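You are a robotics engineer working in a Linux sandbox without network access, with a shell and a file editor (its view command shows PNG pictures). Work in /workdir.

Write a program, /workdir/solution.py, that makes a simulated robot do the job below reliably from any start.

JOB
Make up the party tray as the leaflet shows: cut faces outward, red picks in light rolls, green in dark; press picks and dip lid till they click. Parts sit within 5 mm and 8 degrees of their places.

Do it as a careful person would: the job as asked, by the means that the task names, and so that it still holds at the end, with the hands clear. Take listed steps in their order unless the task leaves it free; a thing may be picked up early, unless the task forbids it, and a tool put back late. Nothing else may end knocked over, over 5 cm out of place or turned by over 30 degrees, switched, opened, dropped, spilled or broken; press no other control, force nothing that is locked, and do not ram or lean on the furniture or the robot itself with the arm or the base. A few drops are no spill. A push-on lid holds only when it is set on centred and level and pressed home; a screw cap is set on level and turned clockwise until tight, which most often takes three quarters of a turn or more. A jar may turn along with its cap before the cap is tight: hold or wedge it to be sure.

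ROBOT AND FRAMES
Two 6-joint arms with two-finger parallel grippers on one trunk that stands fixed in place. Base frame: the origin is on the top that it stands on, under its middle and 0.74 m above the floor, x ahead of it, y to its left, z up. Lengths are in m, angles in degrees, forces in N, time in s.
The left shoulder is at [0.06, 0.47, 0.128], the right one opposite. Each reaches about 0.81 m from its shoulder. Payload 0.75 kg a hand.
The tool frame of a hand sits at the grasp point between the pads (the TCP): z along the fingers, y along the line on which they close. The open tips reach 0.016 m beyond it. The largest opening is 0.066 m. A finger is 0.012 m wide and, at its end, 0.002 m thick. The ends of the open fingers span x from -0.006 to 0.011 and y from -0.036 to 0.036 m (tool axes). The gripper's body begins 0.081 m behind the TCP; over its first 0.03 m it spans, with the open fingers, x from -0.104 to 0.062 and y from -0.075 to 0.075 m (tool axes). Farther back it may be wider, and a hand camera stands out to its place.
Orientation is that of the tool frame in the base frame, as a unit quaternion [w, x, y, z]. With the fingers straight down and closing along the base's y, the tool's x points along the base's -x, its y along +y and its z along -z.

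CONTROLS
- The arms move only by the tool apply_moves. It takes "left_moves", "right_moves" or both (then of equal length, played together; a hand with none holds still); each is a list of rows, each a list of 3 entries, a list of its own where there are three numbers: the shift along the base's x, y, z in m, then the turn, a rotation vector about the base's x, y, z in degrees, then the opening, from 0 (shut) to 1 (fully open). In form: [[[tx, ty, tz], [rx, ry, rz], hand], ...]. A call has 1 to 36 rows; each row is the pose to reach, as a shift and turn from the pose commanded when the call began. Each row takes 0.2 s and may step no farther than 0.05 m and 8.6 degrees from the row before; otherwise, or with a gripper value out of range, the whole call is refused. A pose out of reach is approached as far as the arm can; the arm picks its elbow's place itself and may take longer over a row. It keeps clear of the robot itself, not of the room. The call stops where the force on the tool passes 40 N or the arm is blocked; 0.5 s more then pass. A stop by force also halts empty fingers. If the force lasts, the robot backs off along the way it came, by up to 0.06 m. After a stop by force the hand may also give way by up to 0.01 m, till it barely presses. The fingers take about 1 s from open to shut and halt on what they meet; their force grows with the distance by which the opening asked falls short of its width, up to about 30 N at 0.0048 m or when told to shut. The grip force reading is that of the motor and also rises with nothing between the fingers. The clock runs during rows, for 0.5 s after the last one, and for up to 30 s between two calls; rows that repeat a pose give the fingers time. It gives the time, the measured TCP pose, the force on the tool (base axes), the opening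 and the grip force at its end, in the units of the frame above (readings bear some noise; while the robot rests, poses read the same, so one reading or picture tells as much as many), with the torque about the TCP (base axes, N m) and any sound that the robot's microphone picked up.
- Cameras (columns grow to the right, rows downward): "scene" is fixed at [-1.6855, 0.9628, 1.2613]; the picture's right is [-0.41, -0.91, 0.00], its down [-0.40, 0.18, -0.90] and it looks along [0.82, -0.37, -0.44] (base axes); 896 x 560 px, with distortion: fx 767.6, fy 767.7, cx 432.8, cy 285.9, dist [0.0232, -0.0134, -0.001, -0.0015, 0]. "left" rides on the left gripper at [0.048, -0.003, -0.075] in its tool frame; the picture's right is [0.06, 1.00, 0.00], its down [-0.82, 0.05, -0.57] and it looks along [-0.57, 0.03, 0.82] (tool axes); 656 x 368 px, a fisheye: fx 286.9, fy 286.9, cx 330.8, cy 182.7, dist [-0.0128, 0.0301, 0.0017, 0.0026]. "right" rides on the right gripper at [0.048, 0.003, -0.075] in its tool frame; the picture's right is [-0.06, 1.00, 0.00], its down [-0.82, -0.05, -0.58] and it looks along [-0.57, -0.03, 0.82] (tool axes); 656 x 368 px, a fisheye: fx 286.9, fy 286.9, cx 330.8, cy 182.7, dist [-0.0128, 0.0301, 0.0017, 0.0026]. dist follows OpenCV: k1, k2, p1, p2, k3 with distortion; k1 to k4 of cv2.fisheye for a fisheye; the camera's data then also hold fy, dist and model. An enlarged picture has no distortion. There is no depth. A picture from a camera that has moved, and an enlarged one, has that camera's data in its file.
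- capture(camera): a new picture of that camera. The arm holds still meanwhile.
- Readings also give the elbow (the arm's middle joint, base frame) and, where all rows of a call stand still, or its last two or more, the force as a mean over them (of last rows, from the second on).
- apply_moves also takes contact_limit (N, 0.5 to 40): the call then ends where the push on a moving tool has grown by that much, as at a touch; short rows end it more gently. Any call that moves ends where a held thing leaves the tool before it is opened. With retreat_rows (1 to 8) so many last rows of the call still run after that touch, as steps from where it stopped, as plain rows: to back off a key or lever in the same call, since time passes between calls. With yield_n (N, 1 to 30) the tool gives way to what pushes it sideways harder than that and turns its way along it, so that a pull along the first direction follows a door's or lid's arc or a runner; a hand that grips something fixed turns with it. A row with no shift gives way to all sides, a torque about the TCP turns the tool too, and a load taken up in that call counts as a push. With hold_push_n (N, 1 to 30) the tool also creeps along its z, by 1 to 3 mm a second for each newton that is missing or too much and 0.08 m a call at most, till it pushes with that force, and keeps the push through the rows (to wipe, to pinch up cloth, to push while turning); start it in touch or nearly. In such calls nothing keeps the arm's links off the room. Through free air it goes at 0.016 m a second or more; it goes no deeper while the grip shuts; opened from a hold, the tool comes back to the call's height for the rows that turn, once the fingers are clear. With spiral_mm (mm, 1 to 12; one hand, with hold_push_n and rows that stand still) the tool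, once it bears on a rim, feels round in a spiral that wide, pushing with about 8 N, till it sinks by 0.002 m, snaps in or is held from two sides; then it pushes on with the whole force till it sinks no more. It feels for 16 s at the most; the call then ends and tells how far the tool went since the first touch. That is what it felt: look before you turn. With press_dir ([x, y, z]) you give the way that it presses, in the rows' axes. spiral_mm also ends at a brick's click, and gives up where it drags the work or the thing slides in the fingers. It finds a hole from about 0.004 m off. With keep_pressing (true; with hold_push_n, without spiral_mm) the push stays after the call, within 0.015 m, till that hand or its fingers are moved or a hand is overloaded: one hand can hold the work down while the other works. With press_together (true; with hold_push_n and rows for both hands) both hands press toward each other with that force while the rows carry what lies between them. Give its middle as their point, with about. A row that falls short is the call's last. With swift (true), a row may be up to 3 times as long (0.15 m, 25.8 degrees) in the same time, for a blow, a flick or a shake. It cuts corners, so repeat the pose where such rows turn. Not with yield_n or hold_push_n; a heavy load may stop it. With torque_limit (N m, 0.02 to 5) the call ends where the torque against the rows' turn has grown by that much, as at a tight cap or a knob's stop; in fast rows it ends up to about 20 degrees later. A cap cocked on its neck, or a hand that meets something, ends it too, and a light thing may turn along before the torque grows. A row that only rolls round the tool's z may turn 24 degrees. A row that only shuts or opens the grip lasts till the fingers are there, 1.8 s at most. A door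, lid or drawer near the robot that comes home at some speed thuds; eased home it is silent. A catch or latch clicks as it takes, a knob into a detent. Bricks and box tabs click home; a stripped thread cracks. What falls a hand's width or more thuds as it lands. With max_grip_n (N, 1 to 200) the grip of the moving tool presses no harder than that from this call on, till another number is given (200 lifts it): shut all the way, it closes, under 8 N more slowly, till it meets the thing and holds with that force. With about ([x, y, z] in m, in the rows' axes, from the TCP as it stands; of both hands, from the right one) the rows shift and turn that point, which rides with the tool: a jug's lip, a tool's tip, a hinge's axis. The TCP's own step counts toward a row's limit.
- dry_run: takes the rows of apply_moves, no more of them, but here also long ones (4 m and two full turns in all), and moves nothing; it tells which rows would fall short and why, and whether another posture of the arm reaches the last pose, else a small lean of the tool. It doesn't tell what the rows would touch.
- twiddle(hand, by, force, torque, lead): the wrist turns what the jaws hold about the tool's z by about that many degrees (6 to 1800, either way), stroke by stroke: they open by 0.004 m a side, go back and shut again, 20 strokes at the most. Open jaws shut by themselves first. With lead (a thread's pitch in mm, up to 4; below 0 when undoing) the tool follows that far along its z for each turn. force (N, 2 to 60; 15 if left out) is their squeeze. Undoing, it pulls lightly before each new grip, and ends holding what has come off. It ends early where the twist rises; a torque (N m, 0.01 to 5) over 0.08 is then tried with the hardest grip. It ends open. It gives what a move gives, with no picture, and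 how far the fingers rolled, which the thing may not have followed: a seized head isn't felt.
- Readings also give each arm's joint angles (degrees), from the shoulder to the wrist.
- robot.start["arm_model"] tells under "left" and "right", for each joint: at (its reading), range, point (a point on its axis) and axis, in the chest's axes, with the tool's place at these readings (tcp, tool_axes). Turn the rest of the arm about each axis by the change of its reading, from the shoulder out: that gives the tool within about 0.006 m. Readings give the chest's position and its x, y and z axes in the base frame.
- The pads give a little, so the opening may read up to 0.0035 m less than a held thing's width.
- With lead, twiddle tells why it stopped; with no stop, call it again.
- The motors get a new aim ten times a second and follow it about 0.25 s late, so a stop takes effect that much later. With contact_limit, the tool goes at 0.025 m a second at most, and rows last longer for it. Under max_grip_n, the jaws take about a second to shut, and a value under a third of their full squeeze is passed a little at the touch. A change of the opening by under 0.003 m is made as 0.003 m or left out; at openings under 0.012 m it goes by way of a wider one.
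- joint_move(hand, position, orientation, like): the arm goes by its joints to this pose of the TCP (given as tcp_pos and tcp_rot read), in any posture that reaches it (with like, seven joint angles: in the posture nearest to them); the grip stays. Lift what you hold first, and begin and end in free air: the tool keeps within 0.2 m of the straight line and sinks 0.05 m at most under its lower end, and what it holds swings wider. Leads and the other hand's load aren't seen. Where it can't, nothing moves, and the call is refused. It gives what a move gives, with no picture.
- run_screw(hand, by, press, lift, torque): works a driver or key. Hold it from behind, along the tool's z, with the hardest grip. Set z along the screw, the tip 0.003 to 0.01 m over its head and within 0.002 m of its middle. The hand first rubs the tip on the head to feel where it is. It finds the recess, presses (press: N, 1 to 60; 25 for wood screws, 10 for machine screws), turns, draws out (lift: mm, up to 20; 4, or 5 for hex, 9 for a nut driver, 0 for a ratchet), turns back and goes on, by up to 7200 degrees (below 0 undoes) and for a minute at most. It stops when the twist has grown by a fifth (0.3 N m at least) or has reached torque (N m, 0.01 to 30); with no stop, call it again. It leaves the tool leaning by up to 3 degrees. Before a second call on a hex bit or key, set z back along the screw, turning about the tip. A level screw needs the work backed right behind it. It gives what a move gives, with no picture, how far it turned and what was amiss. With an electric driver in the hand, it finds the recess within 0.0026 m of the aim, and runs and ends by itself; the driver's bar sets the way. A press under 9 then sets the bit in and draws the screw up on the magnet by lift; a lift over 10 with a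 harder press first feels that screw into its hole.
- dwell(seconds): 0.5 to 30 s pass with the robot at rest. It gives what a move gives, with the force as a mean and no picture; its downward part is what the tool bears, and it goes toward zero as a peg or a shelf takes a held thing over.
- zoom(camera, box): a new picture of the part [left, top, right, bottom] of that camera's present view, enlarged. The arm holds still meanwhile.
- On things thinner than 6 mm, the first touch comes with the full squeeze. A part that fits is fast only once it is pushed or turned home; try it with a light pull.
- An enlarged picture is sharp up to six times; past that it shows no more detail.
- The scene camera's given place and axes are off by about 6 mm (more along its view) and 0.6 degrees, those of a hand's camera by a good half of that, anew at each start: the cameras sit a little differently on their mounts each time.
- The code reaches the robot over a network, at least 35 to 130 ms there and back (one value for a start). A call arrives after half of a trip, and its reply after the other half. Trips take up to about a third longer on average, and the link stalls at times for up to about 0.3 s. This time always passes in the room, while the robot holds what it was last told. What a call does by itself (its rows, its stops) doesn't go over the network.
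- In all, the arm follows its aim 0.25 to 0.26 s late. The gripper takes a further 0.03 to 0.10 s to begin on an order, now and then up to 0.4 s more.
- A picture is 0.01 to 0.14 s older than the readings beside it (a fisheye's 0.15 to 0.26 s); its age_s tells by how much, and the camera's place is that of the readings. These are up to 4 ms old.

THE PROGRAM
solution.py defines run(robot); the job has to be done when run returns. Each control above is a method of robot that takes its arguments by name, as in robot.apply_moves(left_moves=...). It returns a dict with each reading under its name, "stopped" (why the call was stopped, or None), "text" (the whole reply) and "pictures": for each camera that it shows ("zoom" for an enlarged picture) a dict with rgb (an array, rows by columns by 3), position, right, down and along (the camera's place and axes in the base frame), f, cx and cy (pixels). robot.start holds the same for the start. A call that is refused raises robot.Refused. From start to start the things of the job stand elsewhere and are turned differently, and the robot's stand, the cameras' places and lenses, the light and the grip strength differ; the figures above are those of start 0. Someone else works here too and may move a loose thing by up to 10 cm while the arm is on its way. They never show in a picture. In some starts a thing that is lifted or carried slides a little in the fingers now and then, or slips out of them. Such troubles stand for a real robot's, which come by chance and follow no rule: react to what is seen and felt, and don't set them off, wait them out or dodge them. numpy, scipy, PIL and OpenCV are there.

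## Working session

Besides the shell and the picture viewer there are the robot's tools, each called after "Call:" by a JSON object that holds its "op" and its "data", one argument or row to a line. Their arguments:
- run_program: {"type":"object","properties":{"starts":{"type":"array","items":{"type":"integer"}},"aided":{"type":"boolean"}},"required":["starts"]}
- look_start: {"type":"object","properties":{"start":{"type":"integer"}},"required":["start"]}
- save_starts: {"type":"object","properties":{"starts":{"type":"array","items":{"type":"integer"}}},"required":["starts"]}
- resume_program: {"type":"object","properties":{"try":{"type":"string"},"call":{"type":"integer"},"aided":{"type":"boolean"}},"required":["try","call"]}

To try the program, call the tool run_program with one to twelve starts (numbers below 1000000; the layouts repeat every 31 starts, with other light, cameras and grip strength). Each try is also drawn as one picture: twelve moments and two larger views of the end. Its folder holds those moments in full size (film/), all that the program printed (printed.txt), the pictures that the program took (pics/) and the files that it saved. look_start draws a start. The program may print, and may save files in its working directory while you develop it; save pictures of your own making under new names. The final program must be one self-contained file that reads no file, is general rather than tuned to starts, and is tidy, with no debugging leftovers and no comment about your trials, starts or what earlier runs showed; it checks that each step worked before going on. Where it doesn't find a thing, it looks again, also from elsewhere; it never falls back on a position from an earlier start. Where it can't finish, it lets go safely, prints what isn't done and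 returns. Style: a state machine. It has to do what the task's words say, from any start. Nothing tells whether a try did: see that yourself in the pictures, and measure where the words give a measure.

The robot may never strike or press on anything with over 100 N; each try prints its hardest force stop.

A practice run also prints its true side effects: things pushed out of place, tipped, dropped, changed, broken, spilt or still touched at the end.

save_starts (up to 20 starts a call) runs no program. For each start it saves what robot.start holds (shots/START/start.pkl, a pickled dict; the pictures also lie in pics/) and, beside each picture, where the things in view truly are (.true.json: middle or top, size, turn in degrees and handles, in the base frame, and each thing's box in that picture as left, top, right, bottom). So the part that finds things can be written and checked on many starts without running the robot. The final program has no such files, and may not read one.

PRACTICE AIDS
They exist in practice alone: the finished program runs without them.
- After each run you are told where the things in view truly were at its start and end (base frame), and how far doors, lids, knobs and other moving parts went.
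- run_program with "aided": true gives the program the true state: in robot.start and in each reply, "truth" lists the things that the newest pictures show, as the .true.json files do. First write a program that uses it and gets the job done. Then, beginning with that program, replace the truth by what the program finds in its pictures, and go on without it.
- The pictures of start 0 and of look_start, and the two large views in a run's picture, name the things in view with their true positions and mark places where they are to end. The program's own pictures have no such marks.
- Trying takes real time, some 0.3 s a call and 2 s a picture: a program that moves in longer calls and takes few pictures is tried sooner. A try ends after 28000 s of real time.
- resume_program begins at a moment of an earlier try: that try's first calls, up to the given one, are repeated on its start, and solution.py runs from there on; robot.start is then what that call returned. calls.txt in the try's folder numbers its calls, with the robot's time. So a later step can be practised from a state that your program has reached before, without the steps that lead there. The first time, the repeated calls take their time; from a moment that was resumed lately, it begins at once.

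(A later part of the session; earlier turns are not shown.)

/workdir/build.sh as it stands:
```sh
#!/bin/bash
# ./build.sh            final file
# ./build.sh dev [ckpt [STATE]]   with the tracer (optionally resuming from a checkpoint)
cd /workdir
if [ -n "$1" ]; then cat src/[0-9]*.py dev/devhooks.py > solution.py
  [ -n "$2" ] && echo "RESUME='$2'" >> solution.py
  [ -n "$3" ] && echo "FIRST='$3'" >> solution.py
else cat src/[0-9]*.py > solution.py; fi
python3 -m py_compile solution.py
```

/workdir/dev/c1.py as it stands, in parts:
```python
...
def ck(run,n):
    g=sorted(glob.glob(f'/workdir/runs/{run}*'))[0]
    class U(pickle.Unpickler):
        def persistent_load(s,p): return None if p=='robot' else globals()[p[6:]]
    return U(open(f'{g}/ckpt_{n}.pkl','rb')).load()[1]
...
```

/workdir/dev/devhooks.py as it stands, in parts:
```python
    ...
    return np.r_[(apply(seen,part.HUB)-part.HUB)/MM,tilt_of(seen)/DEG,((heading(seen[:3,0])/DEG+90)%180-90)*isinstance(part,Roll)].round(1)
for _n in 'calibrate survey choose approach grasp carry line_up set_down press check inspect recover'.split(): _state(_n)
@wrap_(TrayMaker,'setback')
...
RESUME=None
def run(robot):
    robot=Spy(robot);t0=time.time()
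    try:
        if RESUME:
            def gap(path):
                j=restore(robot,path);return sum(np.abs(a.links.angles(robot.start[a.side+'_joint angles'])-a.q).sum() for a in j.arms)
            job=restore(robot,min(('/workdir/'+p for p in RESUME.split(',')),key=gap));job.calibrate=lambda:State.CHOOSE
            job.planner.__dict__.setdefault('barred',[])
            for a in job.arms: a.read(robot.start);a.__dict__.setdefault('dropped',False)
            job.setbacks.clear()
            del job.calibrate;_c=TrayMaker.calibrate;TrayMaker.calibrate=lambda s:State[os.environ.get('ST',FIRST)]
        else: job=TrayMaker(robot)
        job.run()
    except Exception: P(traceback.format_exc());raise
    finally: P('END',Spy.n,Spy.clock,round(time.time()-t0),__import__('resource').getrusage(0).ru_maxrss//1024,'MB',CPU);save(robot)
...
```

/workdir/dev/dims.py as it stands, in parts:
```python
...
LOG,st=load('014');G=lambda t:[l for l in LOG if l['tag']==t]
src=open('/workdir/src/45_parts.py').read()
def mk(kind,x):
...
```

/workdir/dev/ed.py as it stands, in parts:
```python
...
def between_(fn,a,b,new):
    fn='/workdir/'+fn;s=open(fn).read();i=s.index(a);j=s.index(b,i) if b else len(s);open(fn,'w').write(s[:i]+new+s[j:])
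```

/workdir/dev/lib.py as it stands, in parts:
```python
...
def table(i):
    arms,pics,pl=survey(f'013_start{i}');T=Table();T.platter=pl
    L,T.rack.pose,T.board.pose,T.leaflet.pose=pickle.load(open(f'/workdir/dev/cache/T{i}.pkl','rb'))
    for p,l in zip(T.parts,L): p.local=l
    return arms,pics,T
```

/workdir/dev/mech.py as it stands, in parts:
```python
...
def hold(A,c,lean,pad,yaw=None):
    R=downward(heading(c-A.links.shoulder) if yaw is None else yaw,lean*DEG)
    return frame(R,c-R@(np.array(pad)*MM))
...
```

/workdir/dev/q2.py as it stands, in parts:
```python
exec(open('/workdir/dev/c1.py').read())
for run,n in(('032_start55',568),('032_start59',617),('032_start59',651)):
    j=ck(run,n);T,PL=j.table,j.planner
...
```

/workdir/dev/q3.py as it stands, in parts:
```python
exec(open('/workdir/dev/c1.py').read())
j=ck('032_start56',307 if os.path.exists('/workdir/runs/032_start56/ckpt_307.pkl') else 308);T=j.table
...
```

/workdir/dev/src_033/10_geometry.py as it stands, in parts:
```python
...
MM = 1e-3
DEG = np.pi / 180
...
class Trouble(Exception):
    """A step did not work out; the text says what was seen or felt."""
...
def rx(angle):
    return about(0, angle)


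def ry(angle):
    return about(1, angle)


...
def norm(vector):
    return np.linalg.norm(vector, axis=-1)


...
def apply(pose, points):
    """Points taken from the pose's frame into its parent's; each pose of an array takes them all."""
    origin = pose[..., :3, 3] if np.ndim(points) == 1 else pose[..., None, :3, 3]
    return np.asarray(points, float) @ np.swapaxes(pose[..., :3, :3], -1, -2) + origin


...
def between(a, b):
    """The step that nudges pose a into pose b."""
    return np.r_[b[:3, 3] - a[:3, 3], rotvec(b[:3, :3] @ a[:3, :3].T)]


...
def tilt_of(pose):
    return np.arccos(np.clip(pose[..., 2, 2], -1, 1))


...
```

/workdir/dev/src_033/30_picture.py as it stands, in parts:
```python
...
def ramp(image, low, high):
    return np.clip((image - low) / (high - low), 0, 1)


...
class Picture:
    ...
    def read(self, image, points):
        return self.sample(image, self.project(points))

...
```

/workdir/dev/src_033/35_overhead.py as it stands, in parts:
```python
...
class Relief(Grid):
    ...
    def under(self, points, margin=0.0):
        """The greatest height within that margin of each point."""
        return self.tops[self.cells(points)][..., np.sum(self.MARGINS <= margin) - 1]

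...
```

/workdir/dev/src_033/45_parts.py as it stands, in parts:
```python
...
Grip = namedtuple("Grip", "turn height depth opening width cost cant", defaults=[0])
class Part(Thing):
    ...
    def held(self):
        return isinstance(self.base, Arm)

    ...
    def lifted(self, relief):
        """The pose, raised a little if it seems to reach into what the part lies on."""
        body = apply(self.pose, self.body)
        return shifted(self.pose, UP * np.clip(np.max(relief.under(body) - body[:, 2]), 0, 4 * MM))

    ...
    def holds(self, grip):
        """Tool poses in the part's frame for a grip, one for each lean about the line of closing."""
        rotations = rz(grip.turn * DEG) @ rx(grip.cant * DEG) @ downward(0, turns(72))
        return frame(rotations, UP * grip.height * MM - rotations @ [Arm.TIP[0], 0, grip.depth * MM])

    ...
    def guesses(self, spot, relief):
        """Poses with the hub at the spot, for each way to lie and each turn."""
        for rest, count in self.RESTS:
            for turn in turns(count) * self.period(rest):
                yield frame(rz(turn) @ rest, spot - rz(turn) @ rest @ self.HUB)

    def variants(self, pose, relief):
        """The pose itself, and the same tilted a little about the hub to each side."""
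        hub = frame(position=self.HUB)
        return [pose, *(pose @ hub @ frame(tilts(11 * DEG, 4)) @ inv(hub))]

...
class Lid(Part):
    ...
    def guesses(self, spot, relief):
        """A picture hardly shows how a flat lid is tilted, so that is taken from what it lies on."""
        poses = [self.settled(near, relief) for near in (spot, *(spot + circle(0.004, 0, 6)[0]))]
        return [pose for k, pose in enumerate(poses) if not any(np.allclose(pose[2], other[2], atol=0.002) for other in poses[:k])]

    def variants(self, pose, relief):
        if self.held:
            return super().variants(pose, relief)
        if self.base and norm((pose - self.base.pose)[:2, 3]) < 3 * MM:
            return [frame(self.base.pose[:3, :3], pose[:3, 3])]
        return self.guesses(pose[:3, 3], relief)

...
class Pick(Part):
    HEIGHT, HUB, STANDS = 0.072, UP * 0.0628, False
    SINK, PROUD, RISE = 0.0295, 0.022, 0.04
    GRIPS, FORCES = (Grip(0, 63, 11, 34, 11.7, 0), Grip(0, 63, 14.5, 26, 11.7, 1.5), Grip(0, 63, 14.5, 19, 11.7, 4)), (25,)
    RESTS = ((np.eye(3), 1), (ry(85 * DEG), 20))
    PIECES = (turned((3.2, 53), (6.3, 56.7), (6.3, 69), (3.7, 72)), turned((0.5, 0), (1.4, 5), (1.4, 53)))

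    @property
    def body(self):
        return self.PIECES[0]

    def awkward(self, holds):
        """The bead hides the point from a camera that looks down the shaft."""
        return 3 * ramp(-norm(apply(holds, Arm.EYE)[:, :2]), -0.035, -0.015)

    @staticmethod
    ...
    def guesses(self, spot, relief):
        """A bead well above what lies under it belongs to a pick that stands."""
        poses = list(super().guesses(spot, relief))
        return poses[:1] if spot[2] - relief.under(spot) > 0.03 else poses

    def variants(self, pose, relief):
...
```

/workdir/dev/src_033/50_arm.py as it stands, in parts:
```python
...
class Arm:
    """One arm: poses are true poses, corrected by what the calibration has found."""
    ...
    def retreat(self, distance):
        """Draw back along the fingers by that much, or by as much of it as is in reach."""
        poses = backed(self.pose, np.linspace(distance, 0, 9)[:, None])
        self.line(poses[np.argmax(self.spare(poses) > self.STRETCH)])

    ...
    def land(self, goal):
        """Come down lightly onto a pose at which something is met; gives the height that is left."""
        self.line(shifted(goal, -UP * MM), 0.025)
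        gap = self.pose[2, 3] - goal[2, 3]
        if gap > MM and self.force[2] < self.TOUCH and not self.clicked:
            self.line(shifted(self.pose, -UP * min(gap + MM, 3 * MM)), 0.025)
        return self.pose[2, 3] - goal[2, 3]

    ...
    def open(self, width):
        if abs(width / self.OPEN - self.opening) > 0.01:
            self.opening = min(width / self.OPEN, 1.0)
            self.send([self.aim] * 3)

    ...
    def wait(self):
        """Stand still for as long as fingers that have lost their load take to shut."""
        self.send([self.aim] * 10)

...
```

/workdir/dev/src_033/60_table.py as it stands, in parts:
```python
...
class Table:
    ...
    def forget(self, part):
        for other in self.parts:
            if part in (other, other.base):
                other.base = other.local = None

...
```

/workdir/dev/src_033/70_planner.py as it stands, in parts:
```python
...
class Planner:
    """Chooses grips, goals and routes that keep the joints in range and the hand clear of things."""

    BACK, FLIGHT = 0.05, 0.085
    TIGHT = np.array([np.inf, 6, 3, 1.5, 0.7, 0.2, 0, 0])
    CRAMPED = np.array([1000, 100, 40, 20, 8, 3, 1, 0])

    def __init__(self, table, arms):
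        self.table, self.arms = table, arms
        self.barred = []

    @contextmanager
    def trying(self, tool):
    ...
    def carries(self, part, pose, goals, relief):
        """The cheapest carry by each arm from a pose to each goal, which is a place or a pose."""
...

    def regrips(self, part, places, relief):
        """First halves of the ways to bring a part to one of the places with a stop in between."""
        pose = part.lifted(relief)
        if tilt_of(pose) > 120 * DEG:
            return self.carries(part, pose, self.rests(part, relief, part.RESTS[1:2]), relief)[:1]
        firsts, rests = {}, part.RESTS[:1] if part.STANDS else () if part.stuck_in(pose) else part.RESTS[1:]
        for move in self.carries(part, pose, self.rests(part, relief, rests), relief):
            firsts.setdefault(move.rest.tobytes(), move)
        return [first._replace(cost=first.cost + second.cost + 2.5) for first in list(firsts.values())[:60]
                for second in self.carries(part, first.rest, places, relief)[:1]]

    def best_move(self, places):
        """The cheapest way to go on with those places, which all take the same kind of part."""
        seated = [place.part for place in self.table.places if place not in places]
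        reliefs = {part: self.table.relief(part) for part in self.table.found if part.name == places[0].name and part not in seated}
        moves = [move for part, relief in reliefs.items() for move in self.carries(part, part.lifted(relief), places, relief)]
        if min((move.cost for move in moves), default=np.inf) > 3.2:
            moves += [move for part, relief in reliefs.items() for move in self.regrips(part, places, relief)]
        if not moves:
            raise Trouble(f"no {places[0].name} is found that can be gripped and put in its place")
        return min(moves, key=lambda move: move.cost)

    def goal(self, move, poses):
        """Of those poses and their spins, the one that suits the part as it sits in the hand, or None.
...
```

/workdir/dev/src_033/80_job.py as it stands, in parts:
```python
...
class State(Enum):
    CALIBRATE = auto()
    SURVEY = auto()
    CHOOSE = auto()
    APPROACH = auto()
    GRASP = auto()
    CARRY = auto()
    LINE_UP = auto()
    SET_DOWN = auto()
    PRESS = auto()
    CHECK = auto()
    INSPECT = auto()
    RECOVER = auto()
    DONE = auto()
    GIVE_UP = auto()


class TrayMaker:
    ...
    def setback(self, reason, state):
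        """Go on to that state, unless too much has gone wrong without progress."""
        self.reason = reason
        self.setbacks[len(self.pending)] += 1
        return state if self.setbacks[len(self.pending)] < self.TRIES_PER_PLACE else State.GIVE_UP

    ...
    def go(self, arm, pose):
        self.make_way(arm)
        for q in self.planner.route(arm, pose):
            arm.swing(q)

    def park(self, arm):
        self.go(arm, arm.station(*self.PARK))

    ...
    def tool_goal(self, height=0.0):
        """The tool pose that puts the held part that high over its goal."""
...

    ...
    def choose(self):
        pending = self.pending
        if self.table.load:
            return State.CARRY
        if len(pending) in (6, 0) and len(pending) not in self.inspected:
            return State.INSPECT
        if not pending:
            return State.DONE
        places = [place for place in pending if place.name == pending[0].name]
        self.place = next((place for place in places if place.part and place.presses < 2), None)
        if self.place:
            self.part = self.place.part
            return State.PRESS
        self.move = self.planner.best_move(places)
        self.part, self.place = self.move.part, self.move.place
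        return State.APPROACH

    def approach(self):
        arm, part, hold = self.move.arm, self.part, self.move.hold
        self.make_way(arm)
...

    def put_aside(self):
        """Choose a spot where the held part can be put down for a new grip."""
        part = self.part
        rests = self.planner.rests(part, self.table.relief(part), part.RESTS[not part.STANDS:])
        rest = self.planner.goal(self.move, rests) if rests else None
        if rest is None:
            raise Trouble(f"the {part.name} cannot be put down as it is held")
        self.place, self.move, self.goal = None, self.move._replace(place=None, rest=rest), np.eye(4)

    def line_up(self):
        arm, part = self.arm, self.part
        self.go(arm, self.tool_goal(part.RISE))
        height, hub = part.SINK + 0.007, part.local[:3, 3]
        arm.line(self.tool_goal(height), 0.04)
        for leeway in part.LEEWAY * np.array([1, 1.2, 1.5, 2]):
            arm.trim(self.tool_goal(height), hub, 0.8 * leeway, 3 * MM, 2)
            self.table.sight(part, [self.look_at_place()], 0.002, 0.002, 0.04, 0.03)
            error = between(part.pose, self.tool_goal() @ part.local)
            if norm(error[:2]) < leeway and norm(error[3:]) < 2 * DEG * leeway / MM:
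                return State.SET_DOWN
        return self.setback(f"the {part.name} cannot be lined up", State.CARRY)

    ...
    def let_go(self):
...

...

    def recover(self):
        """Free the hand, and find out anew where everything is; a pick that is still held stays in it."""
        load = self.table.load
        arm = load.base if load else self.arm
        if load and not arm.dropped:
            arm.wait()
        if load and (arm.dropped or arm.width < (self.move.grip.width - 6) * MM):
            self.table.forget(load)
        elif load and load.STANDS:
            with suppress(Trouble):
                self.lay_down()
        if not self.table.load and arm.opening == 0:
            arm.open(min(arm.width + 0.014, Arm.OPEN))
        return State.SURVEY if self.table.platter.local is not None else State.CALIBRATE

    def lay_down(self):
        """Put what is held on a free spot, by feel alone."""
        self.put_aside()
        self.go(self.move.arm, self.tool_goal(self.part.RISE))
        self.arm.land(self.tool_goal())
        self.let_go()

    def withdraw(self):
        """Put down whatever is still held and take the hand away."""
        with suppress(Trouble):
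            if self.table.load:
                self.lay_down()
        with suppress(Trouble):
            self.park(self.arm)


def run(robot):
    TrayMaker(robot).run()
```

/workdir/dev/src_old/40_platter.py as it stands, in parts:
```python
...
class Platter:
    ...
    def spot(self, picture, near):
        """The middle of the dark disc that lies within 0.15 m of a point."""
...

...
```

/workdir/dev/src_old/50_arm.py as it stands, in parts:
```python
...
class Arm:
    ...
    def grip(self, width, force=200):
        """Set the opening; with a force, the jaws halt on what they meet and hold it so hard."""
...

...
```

View /workdir/v/a.png

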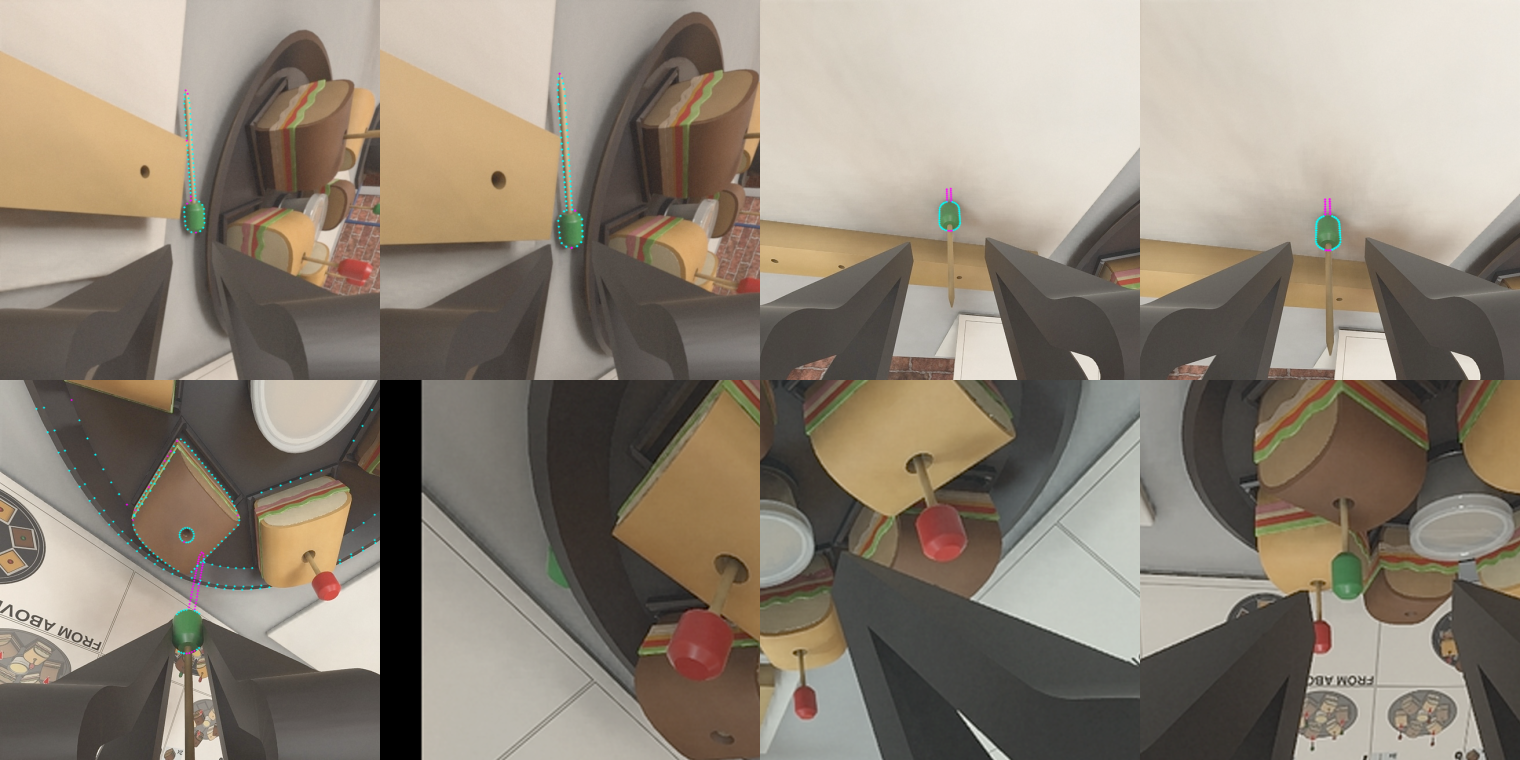

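```bash
cd /workdir && cat dev/ed.py && python3 - <<'E'
import sys;sys.path.insert(0,'dev')
def sub(p,a,b):
    s=open(p).read();assert s.count(a)==1,(p,a,s.count(a));open(p,'w').write(s.replace(a,b))
P='src/45_parts.py'
sub(P,'''        """A bead well above what lies under it belongs to a pick that stands."""
        poses = list(super().guesses(spot, relief))
        return poses[:1] if spot[2] - relief.under(spot) > 0.03 else poses
''','''        """A pick stands if its bead is well above what is under it, and lies if the bead is near the table."""
        upright, *lying = super().guesses(spot, relief)
        return [upright] * int(spot[2] > 0.055) + lying * int(spot[2] - relief.under(spot) < 0.03 or spot[2] <= 0.055)
''')
sub(P,'''    GRIPS, FORCES = (Grip(0, 63, 11, 34, 11.7, 0), Grip(0, 63, 14.5, 26, 11.7, 1.5), Grip(0, 63, 14.5, 19, 11.7, 4)), (25,)
''','''    GRIPS = (Grip(0, 63, 11, 34, 11.7, 0), Grip(0, 63, 14.5, 26, 11.7, 1.5), Grip(0, 63, 14.5, 19, 11.7, 4),
             Grip(0, 38, 15, 14, 2.5, 8))
    FORCES = (25,)
''')
sub(P,'''        """The bead hides the point from a camera that looks down the shaft."""
        return 3 * ramp(-norm(apply(holds, Arm.EYE)[:, :2]), -0.035, -0.015)
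''','''        """The bead hides the point from a camera that looks down the shaft, and blocks a slanting grip on the shaft."""
        blocked = (apply(holds, Arm.TIP)[:, 2] < 0.05) & (np.abs(holds[:, 2, 2]) > 0.35)
        return np.where(blocked, np.inf, 3 * ramp(-norm(apply(holds, Arm.EYE)[:, :2]), -0.035, -0.015))
''')
P='src/70_planner.py'
s=open(P).read();a=s.index('    def regrips');b=s.index('    def best_move')
s=s[:a]+'''    def regrips(self, part, places, relief):
        """First halves of the ways to bring a part to one of the places with a stop in between.

        A part that has fallen over may also take a detour: to a stop that only leaves it more upright or in the open.
        """
        pose, firsts, moves = part.lifted(relief), {}, []
        fallen = tilt_of(pose) > 45 * DEG
        for move in self.carries(part, pose, self.rests(part, relief, part.RESTS[not part.STANDS:3 if fallen else 1]), relief):
            firsts.setdefault(move.rest.tobytes(), move)
        for first in firsts.values():
            onward = [second.cost for second in self.carries(part, first.rest, places, relief)]
            onward += [self.DETOUR + 10 * tilt_of(first.rest)] * int(fallen)
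            moves += [first._replace(cost=first.cost + 2.5 + cost) for cost in onward[:1]]
        return moves

'''+s[b:]
s=s.replace("    BACK, FLIGHT = 0.05, 0.085\n","    BACK, FLIGHT, DETOUR = 0.05, 0.085, 100\n")
open(P,'w').write(s)
P='src/80_job.py'
sub(P,"    RECOVER = auto()\n","    RECOVER = auto()\n    LAY_DOWN = auto()\n")
sub(P,'''        self.part, self.place = self.move.part, self.move.place
        return State.APPROACH
''','''        self.part, self.place = self.move.part, self.move.place
        if self.move.cost > Planner.DETOUR:
            return self.setback(f"the {self.part.name} has fallen over and cannot be stood up", State.APPROACH)
        return State.APPROACH
''')
s=open(P).read();a=s.index('    def put_aside');b=s.index('    def line_up')
s=s[:a]+'''    def put_aside(self):
        """Choose a spot where the held part can be put down: as it would lie there, or else as it is held."""
        part, relief = self.part, self.table.relief(self.part)
        for ways in (part.RESTS[not part.STANDS:], [(part.pose[:3, :3], 8)]):
            rests = self.planner.rests(part, relief, ways)
            rest = self.planner.goal(self.move, rests) if rests else None
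            if rest is not None:
                self.place, self.move, self.goal = None, self.move._replace(place=None, rest=rest), np.eye(4)
                return
        raise Trouble(f"there is no room to put the {part.name} down")

'''+s[b:]
a=s.index('    def recover');b=s.index('def run(robot)')
s=s[:a]+'''    def recover(self):
        """Free the hand, and find out anew where everything is; a pick stays in it for a second try."""
        load = self.table.load
        arm = load.base if load else self.arm
        if load and not arm.dropped:
            arm.wait()
        if load and (arm.dropped or arm.width < (self.move.grip.width - 6) * MM):
            self.table.forget(load)
        elif load and (load.STANDS or self.setbacks[len(self.pending)] > 1):
            return State.LAY_DOWN
        if not self.table.load and arm.opening == 0:
            arm.open(min(arm.width + 0.014, Arm.OPEN))
        return State.SURVEY if self.table.platter.local is not None else State.CALIBRATE

    def lay_down(self):
        """Put what is held on a free spot, by feel alone."""
        self.put_aside()
        self.go(self.move.arm, self.tool_goal(self.part.RISE))
        self.arm.land(self.tool_goal())
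        self.let_go()
        self.arm.retreat(0.04)
        return State.SURVEY

    def withdraw(self):
        """Put down whatever is still held and take the hand away."""
        with suppress(Trouble):
            if self.table.load:
                self.lay_down()
        with suppress(Trouble):
            self.park(self.arm)


'''+s[b:]
open(P,'w').write(s)
E
sed -i "s/check inspect recover'.split/check inspect recover lay_down'.split/" dev/devhooks.py
cat > /tmp/p.py <<'E'
exec(open('/workdir/dev/c1.py').read())
for run,n in (('037_start23',687),('037_start23',732),('037_start47',82),('032_start55',568),('032_start59',617)):
    job=ck(run,n);t0=time.time();pend=job.pending;places=[p for p in pend if p.name==pend[0].name]
    try:
        m=job.planner.best_move(places)
        print(run,n,m.part.name,m.arm.side,m.part.centre,round(tilt_of(m.part.pose)/DEG),'grip',m.part.GRIPS.index(m.grip),'lean',round(180-(np.arctan2(m.hold[2,0],m.hold[2,2])/DEG)%360),'cost',round(m.cost,1),None if m.rest is None else (m.rest[:3,3],round(tilt_of(m.rest)/DEG)),round(time.time()-t0))
    except Trouble as e: print(run,n,e,round(time.time()-t0),[(p.centre,p.pose[:3,2]) for p in job.table.found if p.name==pend[0].name])
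E
python3 /tmp/p.py
```

```text
def sub(fn,a,b,n=1):
    fn='/workdir/'+fn;s=open(fn).read();assert s.count(a)>=1,(fn,a);open(fn,'w').write(s.replace(a,b) if n==0 else s.replace(a,b,n))
def between_(fn,a,b,new):
    fn='/workdir/'+fn;s=open(fn).read();i=s.index(a);j=s.index(b,i) if b else len(s);open(fn,'w').write(s[:i]+new+s[j:])
037_start23 687 green pick right [ 0.427 -0.205  0.007] 93 grip 3 lean -95 cost 17.3 (array([ 0.201, -0.043,  0.001]), 85) 35
037_start23 732 green pick right [ 0.427 -0.206  0.007] 91 grip 3 lean -90 cost 17.3 (array([ 0.201, -0.043,  0.001]), 85) 35
037_start47 82 dip cup right [ 0.6   -0.373  0.025] 77 grip 0 lean -80 cost 4.6 (array([0.128, 0.   , 0.021]), 81) 6
032_start55 568 red pick right [ 0.481 -0.159  0.007] 81 grip 0 lean 85 cost 6.3 (array([0.201, 0.043, 0.001]), 85) 43
032_start59 617 red pick right [ 0.507 -0.092  0.004] 92 grip 3 lean -95 cost 15.9 (array([0.201, 0.043, 0.001]), 85) 44
```

```bash
cd /workdir && python3 - <<'E'
exec(open('dev/ed.py').read())
between_('src/45_parts.py','        upright, *lying = super()','\n    def variants(self, pose, relief):\n        return [pose] if self.stuck_in','''        poses = list(super().guesses(spot, relief))
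        if spot[2] < 0.055:
            return poses[1:]
        return poses[:1] if spot[2] - relief.under(spot) > 0.03 else poses
''')
E
sed -n '/^class Pick/,$p' src/45_parts.py | sed -n 1,50p; ./build.sh dev runs/037_start23/ckpt_687.pkl,runs/037_start47/ckpt_82.pkl; ls runs/037_start57/ckpt_5[89]* runs/037_start57/ckpt_6*
```

```text
class Pick(Part):
    HEIGHT, HUB, STANDS = 0.072, UP * 0.0628, False
    SINK, PROUD, RISE = 0.0295, 0.022, 0.04
    GRIPS = (Grip(0, 63, 11, 34, 11.7, 0), Grip(0, 63, 14.5, 26, 11.7, 1.5), Grip(0, 63, 14.5, 19, 11.7, 4),
             Grip(0, 38, 15, 14, 2.5, 8))
    FORCES = (25,)
    RESTS = ((np.eye(3), 1), (ry(85 * DEG), 20))
    PIECES = (turned((3.2, 53), (6.3, 56.7), (6.3, 69), (3.7, 72)), turned((0.5, 0), (1.4, 5), (1.4, 53)))

    @property
    def body(self):
        return self.PIECES[0]

    def awkward(self, holds):
        """The bead hides the point from a camera that looks down the shaft, and blocks a slanting grip on the shaft."""
        blocked = (apply(holds, Arm.TIP)[:, 2] < 0.05) & (np.abs(holds[:, 2, 2]) > 0.35)
        return np.where(blocked, np.inf, 3 * ramp(-norm(apply(holds, Arm.EYE)[:, :2]), -0.035, -0.015))

    @staticmethod
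    def redness(picture):
        """1 on a red bead, -1 on a green one."""
        return ramp(picture.tint(0, 1), 0.6, 0.9) - ramp(picture.tint(1, 0), 0.3, 0.55)

    def spots(self, overhead):
        maps = overhead.patches(lambda picture: np.abs(self.redness(picture)), np.arange(0.007, 0.125, 0.011), 0.005)
        return list(overhead.peaks(maps, 0.3, 0.005, 12))

    def identify(self, pose, masks):
        redness = self.mean_over(apply(pose, block((-2, 2), (-2, 2), (60, 66))), masks, self.redness)
        return None if abs(redness) < 0.4 else "red pick" if redness > 0 else "green pick"

    def guesses(self, spot, relief):
        """A pick stands if its bead is well above what is under it, and lies if the bead is near the table."""
        poses = list(super().guesses(spot, relief))
        if spot[2] < 0.055:
            return poses[1:]
        return poses[:1] if spot[2] - relief.under(spot) > 0.03 else poses

    def variants(self, pose, relief):
        return [pose] if self.stuck_in(pose) else super().variants(pose, relief)

    def stuck_in(self, pose):
        return tilt_of(pose) < 20 * DEG and not self.held

    def spread(self, pose, shift, height, tilt, turn):
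        return super().spread(pose, shift, height, min(tilt, 0.01) if self.stuck_in(pose) else tilt, turn)

    def match(self, pose, picture, reach, mask):
        points, pixels, normals = self.contour(pose, picture, 50)
        shown = apply(inv(pose), points)[:, 2] > (0.033 if self.stuck_in(pose) else -1)
runs/037_start57/ckpt_589.pkl
runs/037_start57/ckpt_591.pkl
runs/037_start57/ckpt_624.pkl
runs/037_start57/ckpt_653.pkl
runs/037_start57/ckpt_682.pkl
runs/037_start57/ckpt_696.pkl
runs/037_start57/ckpt_697.pkl
```

Call:
{"op": "resume_program", "data": {
  "try": "037_start23",
  "call": 687
}}

```text
start 23: the program ran to its end; ended at 1772 s after 71 calls; force stops 0; side effects: none; picture: runs/038_start23/film.png
truly, at the start (base frame, m): party platter middle [0.386, -0.057, 0.008], turned -92.0 degrees; ham hoagie portion middle [0.553, 0.275, 0.034], turned -60.0 degrees; turkey hoagie portion middle [0.181, 0.358, 0.033], turned -79.0 degrees; ham hoagie portion middle [0.492, 0.427, 0.034], turned 120.0 degrees; turkey hoagie portion middle [0.175, -0.131, 0.028], turned -143.0 degrees; ham hoagie portion middle [0.382, 0.334, 0.038], turned 102.0 degrees; turkey hoagie portion middle [0.252, 0.217, 0.038], turned 58.0 degrees; honey mustard dip middle [0.496, -0.34, 0.025], turned -95.0 degrees; bead pick middle [0.419, -0.269, 0.046], turned -79.0 degrees; bead pick middle [0.427, -0.311, 0.046], turned -79.0 degrees; bead pick middle [0.443, -0.393, 0.046], turned -79.0 degrees; bead pick middle [0.435, -0.352, 0.046], turned -79.0 degrees; bead pick middle [0.451, -0.434, 0.046], turned -79.0 degrees; bead pick middle [0.459, -0.476, 0.046], turned -79.0 degrees; dip lid middle [0.125, -0.301, 0.011], turned 6.0 degrees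; cutting board middle [0.372, 0.257, 0.005], turned -88.0 degrees
truly, at the end (base frame, m): party platter middle [0.386, -0.057, 0.008], turned -92.0 degrees; ham hoagie portion middle [0.428, -0.132, 0.032], turned -152.0 degrees; turkey hoagie portion middle [0.474, -0.058, 0.032], turned -92.0 degrees; ham hoagie portion middle [0.433, 0.016, 0.032], turned 148.0 degrees; turkey hoagie portion middle [0.34, -0.13, 0.032], turned 148.0 degrees; ham hoagie portion middle [0.297, -0.052, 0.032], turned 88.0 degrees; turkey hoagie portion middle [0.346, 0.021, 0.032], turned 28.0 degrees; honey mustard dip middle [0.387, -0.056, 0.024], turned 142.0 degrees; bead pick middle [0.433, 0.016, 0.066], turned -101.0 degrees; bead pick middle [0.346, 0.021, 0.066], turned -54.0 degrees; bead pick middle [0.297, -0.052, 0.066], turned 119.0 degrees; bead pick middle [0.474, -0.058, 0.066], turned 170.0 degrees; bead pick middle [0.428, -0.132, 0.066], turned 97.0 degrees; bead pick middle [0.34, -0.13, 0.066], turned 107.0 degrees; dip lid middle [0.387, -0.056, 0.042], turned 115.0 degrees; cutting board middle [0.326, -0.394, 0.016], turned -79.0 degrees
```

```bash
cd /workdir; head -48 runs/038_start23/out.txt | cut -c1-150; tail -2 solution.py
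```

```text
===== #687 green pick right at [0.427, -0.205, 0.007] tilt 93 grip 3 lean -95 cost 17.3 place [0.201, -0.043, 0.001]
APPROACH #687 t0
   fit green pick 0.97/65 [0.3, -0.8, -1.4, -0.1, -0.0, -1.2] 
   trim 2 [-0.8, 0.2, -0.9, 0.3, 0.0, -0.1]
   fit green pick 0.95/59 [0.5, 0.4, -0.7, 0.3, -0.6, -0.1] 
   fit green pick 0.95/124 [0.2, 0.0, -0.6, 0.1, -0.3, 0.0] 
GRASP #697 t1609
   trim 0 [-0.1, -0.1, -0.3, 0.2, -0.1, 0.4]
   width 0.0016
CARRY #700 t1616
   fit green pick 0.97/28 [0.4, 0.7, 1.7, -0.2, 0.2, -0.3] 
LINE_UP #705 t1630
   trim 0 [-0.4, -0.4, -0.2, -0.3, 0.2, -0.0]
   fit green pick 0.97/29 [0.1, 0.1, 0.1, -0.1, 0.1, 0.0] 
SET_DOWN #708 t1634
   land 1 [-0.5, 0.7, -0.2, 0.1, 0.0, 0.2] [-0.1, -0.8, 4.2] False
CHECK #710 t1639
   fit green pick 0.86/57 [1.1, 0.7, -0.9, 0.0, 0.0, 0.4] 
===== #712 green pick right at [0.15, -0.077, 0.007] tilt 84 grip 1 lean 50 cost 3.7 place 11
APPROACH #712 t1641
   fit green pick 0.98/80 [-0.5, -1.3, -1.9, 0.7, -1.1, -0.3] 
   trim 0 [0.7, 0.2, -0.0, -0.2, -0.1, 0.0]
   fit green pick 0.92/68 [0.5, 0.2, 0.0, 0.3, -0.5, 0.1] 
   fit green pick 0.95/150 [-0.1, 0.0, -0.1, 0.3, -0.4, 0.0] 
GRASP #720 t1688
   trim 3 [-0.8, 0.1, -0.2, -0.2, 0.1, 0.1]
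   width 0.0116
CARRY #726 t1700
   fit platter 0.82/55 [0.2, 0.3, 0.8, -0.0, -0.0, 0.2] 
   fit dark roll 0.97/33 [-0.5, -0.0, 0.0, -0.0, -0.0, -0.1] 
   fit green pick 0.95/41 [-0.3, -0.2, 1.5, -4.5, 1.3, -0.0] 
LINE_UP #731 t1714
   trim 1 [-0.4, -0.5, 2.2, 0.2, -0.3, -0.1]
   fit platter 0.74/54 [-0.5, 1.0, -1.0, 0.0, 0.0, -0.2] 
   fit dark roll 0.86/30 [-0.1, -0.4, -0.0, -0.0, -0.0, 0.1] 
   fit green pick 0.90/38 [0.1, -0.2, -0.7, 0.0, 0.3, -0.0] 
SET_DOWN #736 t1722
   land 2 [0.1, 0.1, -0.7, 0.0, 0.0, 0.2] [-0.6, -1.3, 1.4] False
   trim 0 [-0.1, -0.1, 0.7, -0.0, -0.0, -0.2]
   land 2 [1.1, 0.9, 2.7, 0.3, -0.2, 0.1] [-2.9, -1.7, 3.7] False
      >> 741 heard: snap
   press 2 [0.4, -0.2, -1.3, 0.4, 0.0, -0.1] True
CHECK #743 t1734
   fit platter 0.76/77 [0.2, -0.3, 0.7, -0.0, -0.0, 0.1] 
   fit dark roll 0.77/44 [1.1, 2.3, 0.1, -0.0, 0.0, 0.2] 
   fit green pick 0.93/54 [-1.3, -2.6, -0.5, -0.0, 0.1, -0.0] 
   seated [-1.9, -0.3, 1.0, 0.7, 0.0] True True
INSPECT #745 t1736
    raise Stopped('dropped on purpose')
RESUME='runs/037_start23/ckpt_687.pkl,runs/037_start47/ckpt_82.pkl'
```

Call:
{"op": "resume_program", "data": {
  "try": "037_start47",
  "call": 82
}}

```text
start 47: the program ran to its end; ended at 1279 s after 518 calls; force stops 0; side effects: none; picture: runs/039_start47/film.png
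truly, at the start (base frame, m): party platter middle [0.39, -0.06, 0.008], turned -90.0 degrees; ham hoagie portion middle [0.329, 0.447, 0.033], turned -68.0 degrees; turkey hoagie portion middle [0.475, 0.252, 0.038], turned 148.0 degrees; ham hoagie portion middle [0.357, 0.19, 0.038], turned 8.0 degrees; turkey hoagie portion middle [0.191, 0.143, 0.033], turned -83.0 degrees; ham hoagie portion middle [0.194, 0.258, 0.034], turned 86.0 degrees; turkey hoagie portion middle [0.439, 0.164, 0.038], turned 20.0 degrees; honey mustard dip middle [0.546, -0.378, 0.025], turned 124.0 degrees; bead pick middle [0.489, -0.319, 0.046], turned -96.0 degrees; bead pick middle [0.485, -0.361, 0.046], turned -96.0 degrees; bead pick middle [0.476, -0.444, 0.046], turned -96.0 degrees; bead pick middle [0.481, -0.402, 0.046], turned -96.0 degrees; bead pick middle [0.472, -0.486, 0.046], turned -96.0 degrees; bead pick middle [0.467, -0.528, 0.046], turned -96.0 degrees; dip lid middle [0.178, -0.193, 0.005], turned 172.0 degrees; cutting board middle [0.372, 0.281, 0.005], turned -88.0 degrees
truly, at the end (base frame, m): party platter middle [0.39, -0.06, 0.008], turned -90.0 degrees; ham hoagie portion middle [0.434, 0.016, 0.032], turned 150.0 degrees; turkey hoagie portion middle [0.479, -0.058, 0.032], turned 90.0 degrees; ham hoagie portion middle [0.302, -0.062, 0.032], turned -90.0 degrees; turkey hoagie portion middle [0.346, -0.135, 0.032], turned -30.0 degrees; ham hoagie portion middle [0.436, -0.134, 0.032], turned -150.0 degrees; turkey hoagie portion middle [0.346, 0.015, 0.032], turned -150.0 degrees; honey mustard dip middle [0.391, -0.059, 0.024], turned 25.0 degrees; bead pick middle [0.434, 0.016, 0.066], turned -105.0 degrees; bead pick middle [0.479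, -0.058, 0.066], turned -25.0 degrees; bead pick middle [0.302, -0.062, 0.066], turned 124.0 degrees; bead pick middle [0.346, -0.135, 0.066], turned 44.0 degrees; bead pick middle [0.436, -0.134, 0.066], turned -116.0 degrees; bead pick middle [0.346, 0.015, 0.066], turned 175.0 degrees; dip lid middle [0.391, -0.059, 0.042], turned 94.0 degrees; cutting board middle [0.364, -0.41, 0.016], turned -96.0 degrees
```

```bash
cd /workdir; grep "=====\|SETBACK\|missing \['\|lost" runs/039_start47/out.txt | cut -c1-150 | head -8; grep -c SETBACK runs/039_start47/out.txt; ./build.sh dev runs/037_start57/ckpt_589.pkl RECOVER
```

```text
===== #82 dip cup right at [0.6, -0.373, 0.025] tilt 77 grip 0 lean -80 cost 4.6 place [0.128, 0.0, 0.021]
===== #107 dip cup left at [0.147, -0.003, 0.022] tilt 77 grip 0 lean 40 cost 1.9 place 0
===== #132 dip lid right at [0.184, -0.189, 0.004] tilt 0 grip 0 lean 0 cost 0.7 place 1
===== #173 light roll left at [0.357, 0.195, 0.039] tilt 1 grip 0 lean -5 cost 0.0 place 2
===== #199 light roll left at [0.326, 0.45, 0.034] tilt 19 grip 0 lean -10 cost 0.1 place 4
===== #225 light roll left at [0.194, 0.26, 0.035] tilt 18 grip 0 lean 0 cost 2.7 place [0.15, 0.0, 0.0]
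===== #248 light roll right at [0.15, -0.001, 0.028] tilt 2 grip 0 lean 0 cost 0.0 place 3
===== #275 dark roll left at [0.441, 0.17, 0.037] tilt 0 grip 0 lean 0 cost 0.0 place 6
1
```

Call:
{"op": "resume_program", "data": {
  "try": "037_start57",
  "call": 589
}}

```text
start 57: the program ran to its end; ended at 2069 s after 297 calls; force stops 0; side effects: none; picture: runs/040_start57/film.png
truly, at the start (base frame, m): party platter middle [0.39, -0.01, 0.008], turned -90.0 degrees; ham hoagie portion middle [0.24, 0.466, 0.035], turned 149.0 degrees; turkey hoagie portion middle [0.423, 0.391, 0.038], turned -31.0 degrees; ham hoagie portion middle [0.545, 0.354, 0.034], turned -128.0 degrees; turkey hoagie portion middle [0.35, 0.226, 0.038], turned -26.0 degrees; ham hoagie portion middle [0.381, 0.477, 0.033], turned -1.0 degrees; turkey hoagie portion middle [0.335, 0.362, 0.038], turned -113.0 degrees; honey mustard dip middle [0.279, -0.218, 0.03], turned -111.0 degrees; bead pick middle [0.439, -0.21, 0.046], turned -87.0 degrees; bead pick middle [0.44, -0.252, 0.046], turned -87.0 degrees; bead pick middle [0.444, -0.336, 0.046], turned -87.0 degrees; bead pick middle [0.442, -0.294, 0.046], turned -87.0 degrees; bead pick middle [0.446, -0.378, 0.046], turned -87.0 degrees; bead pick middle [0.448, -0.42, 0.046], turned -87.0 degrees; dip lid middle [0.237, -0.392, 0.015], turned 24.0 degrees; cutting board middle [0.363, 0.315, 0.005], turned -88.0 degrees
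truly, at the end (base frame, m): party platter middle [0.39, -0.01, 0.008], turned -90.0 degrees; ham hoagie portion middle [0.3, -0.013, 0.032], turned -90.0 degrees; turkey hoagie portion middle [0.48, -0.011, 0.032], turned -90.0 degrees; ham hoagie portion middle [0.434, 0.064, 0.032], turned 150.0 degrees; turkey hoagie portion middle [0.346, 0.065, 0.032], turned 30.0 degrees; ham hoagie portion middle [0.434, -0.086, 0.032], turned -150.0 degrees; turkey hoagie portion middle [0.348, -0.087, 0.032], turned 150.0 degrees; honey mustard dip middle [0.391, -0.009, 0.024], turned -180.0 degrees; bead pick middle [0.434, -0.086, 0.066], turned 163.0 degrees; bead pick middle [0.346, 0.065, 0.066], turned -57.0 degrees; bead pick middle [0.434, 0.064, 0.066], turned -89.0 degrees; bead pick middle [0.348, -0.087, 0.066], turned 22.0 degrees; bead pick middle [0.3, -0.013, 0.066], turned -99.0 degrees; bead pick middle [0.396, -0.268, 0.046], turned 36.0 degrees; dip lid middle [0.391, -0.009, 0.042], turned -146.0 degrees; cutting board middle [0.328, -0.319, 0.016], turned -87.0 degrees
Not done: 1 x green pick (no green pick is found that can be gripped and put in its place).
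```

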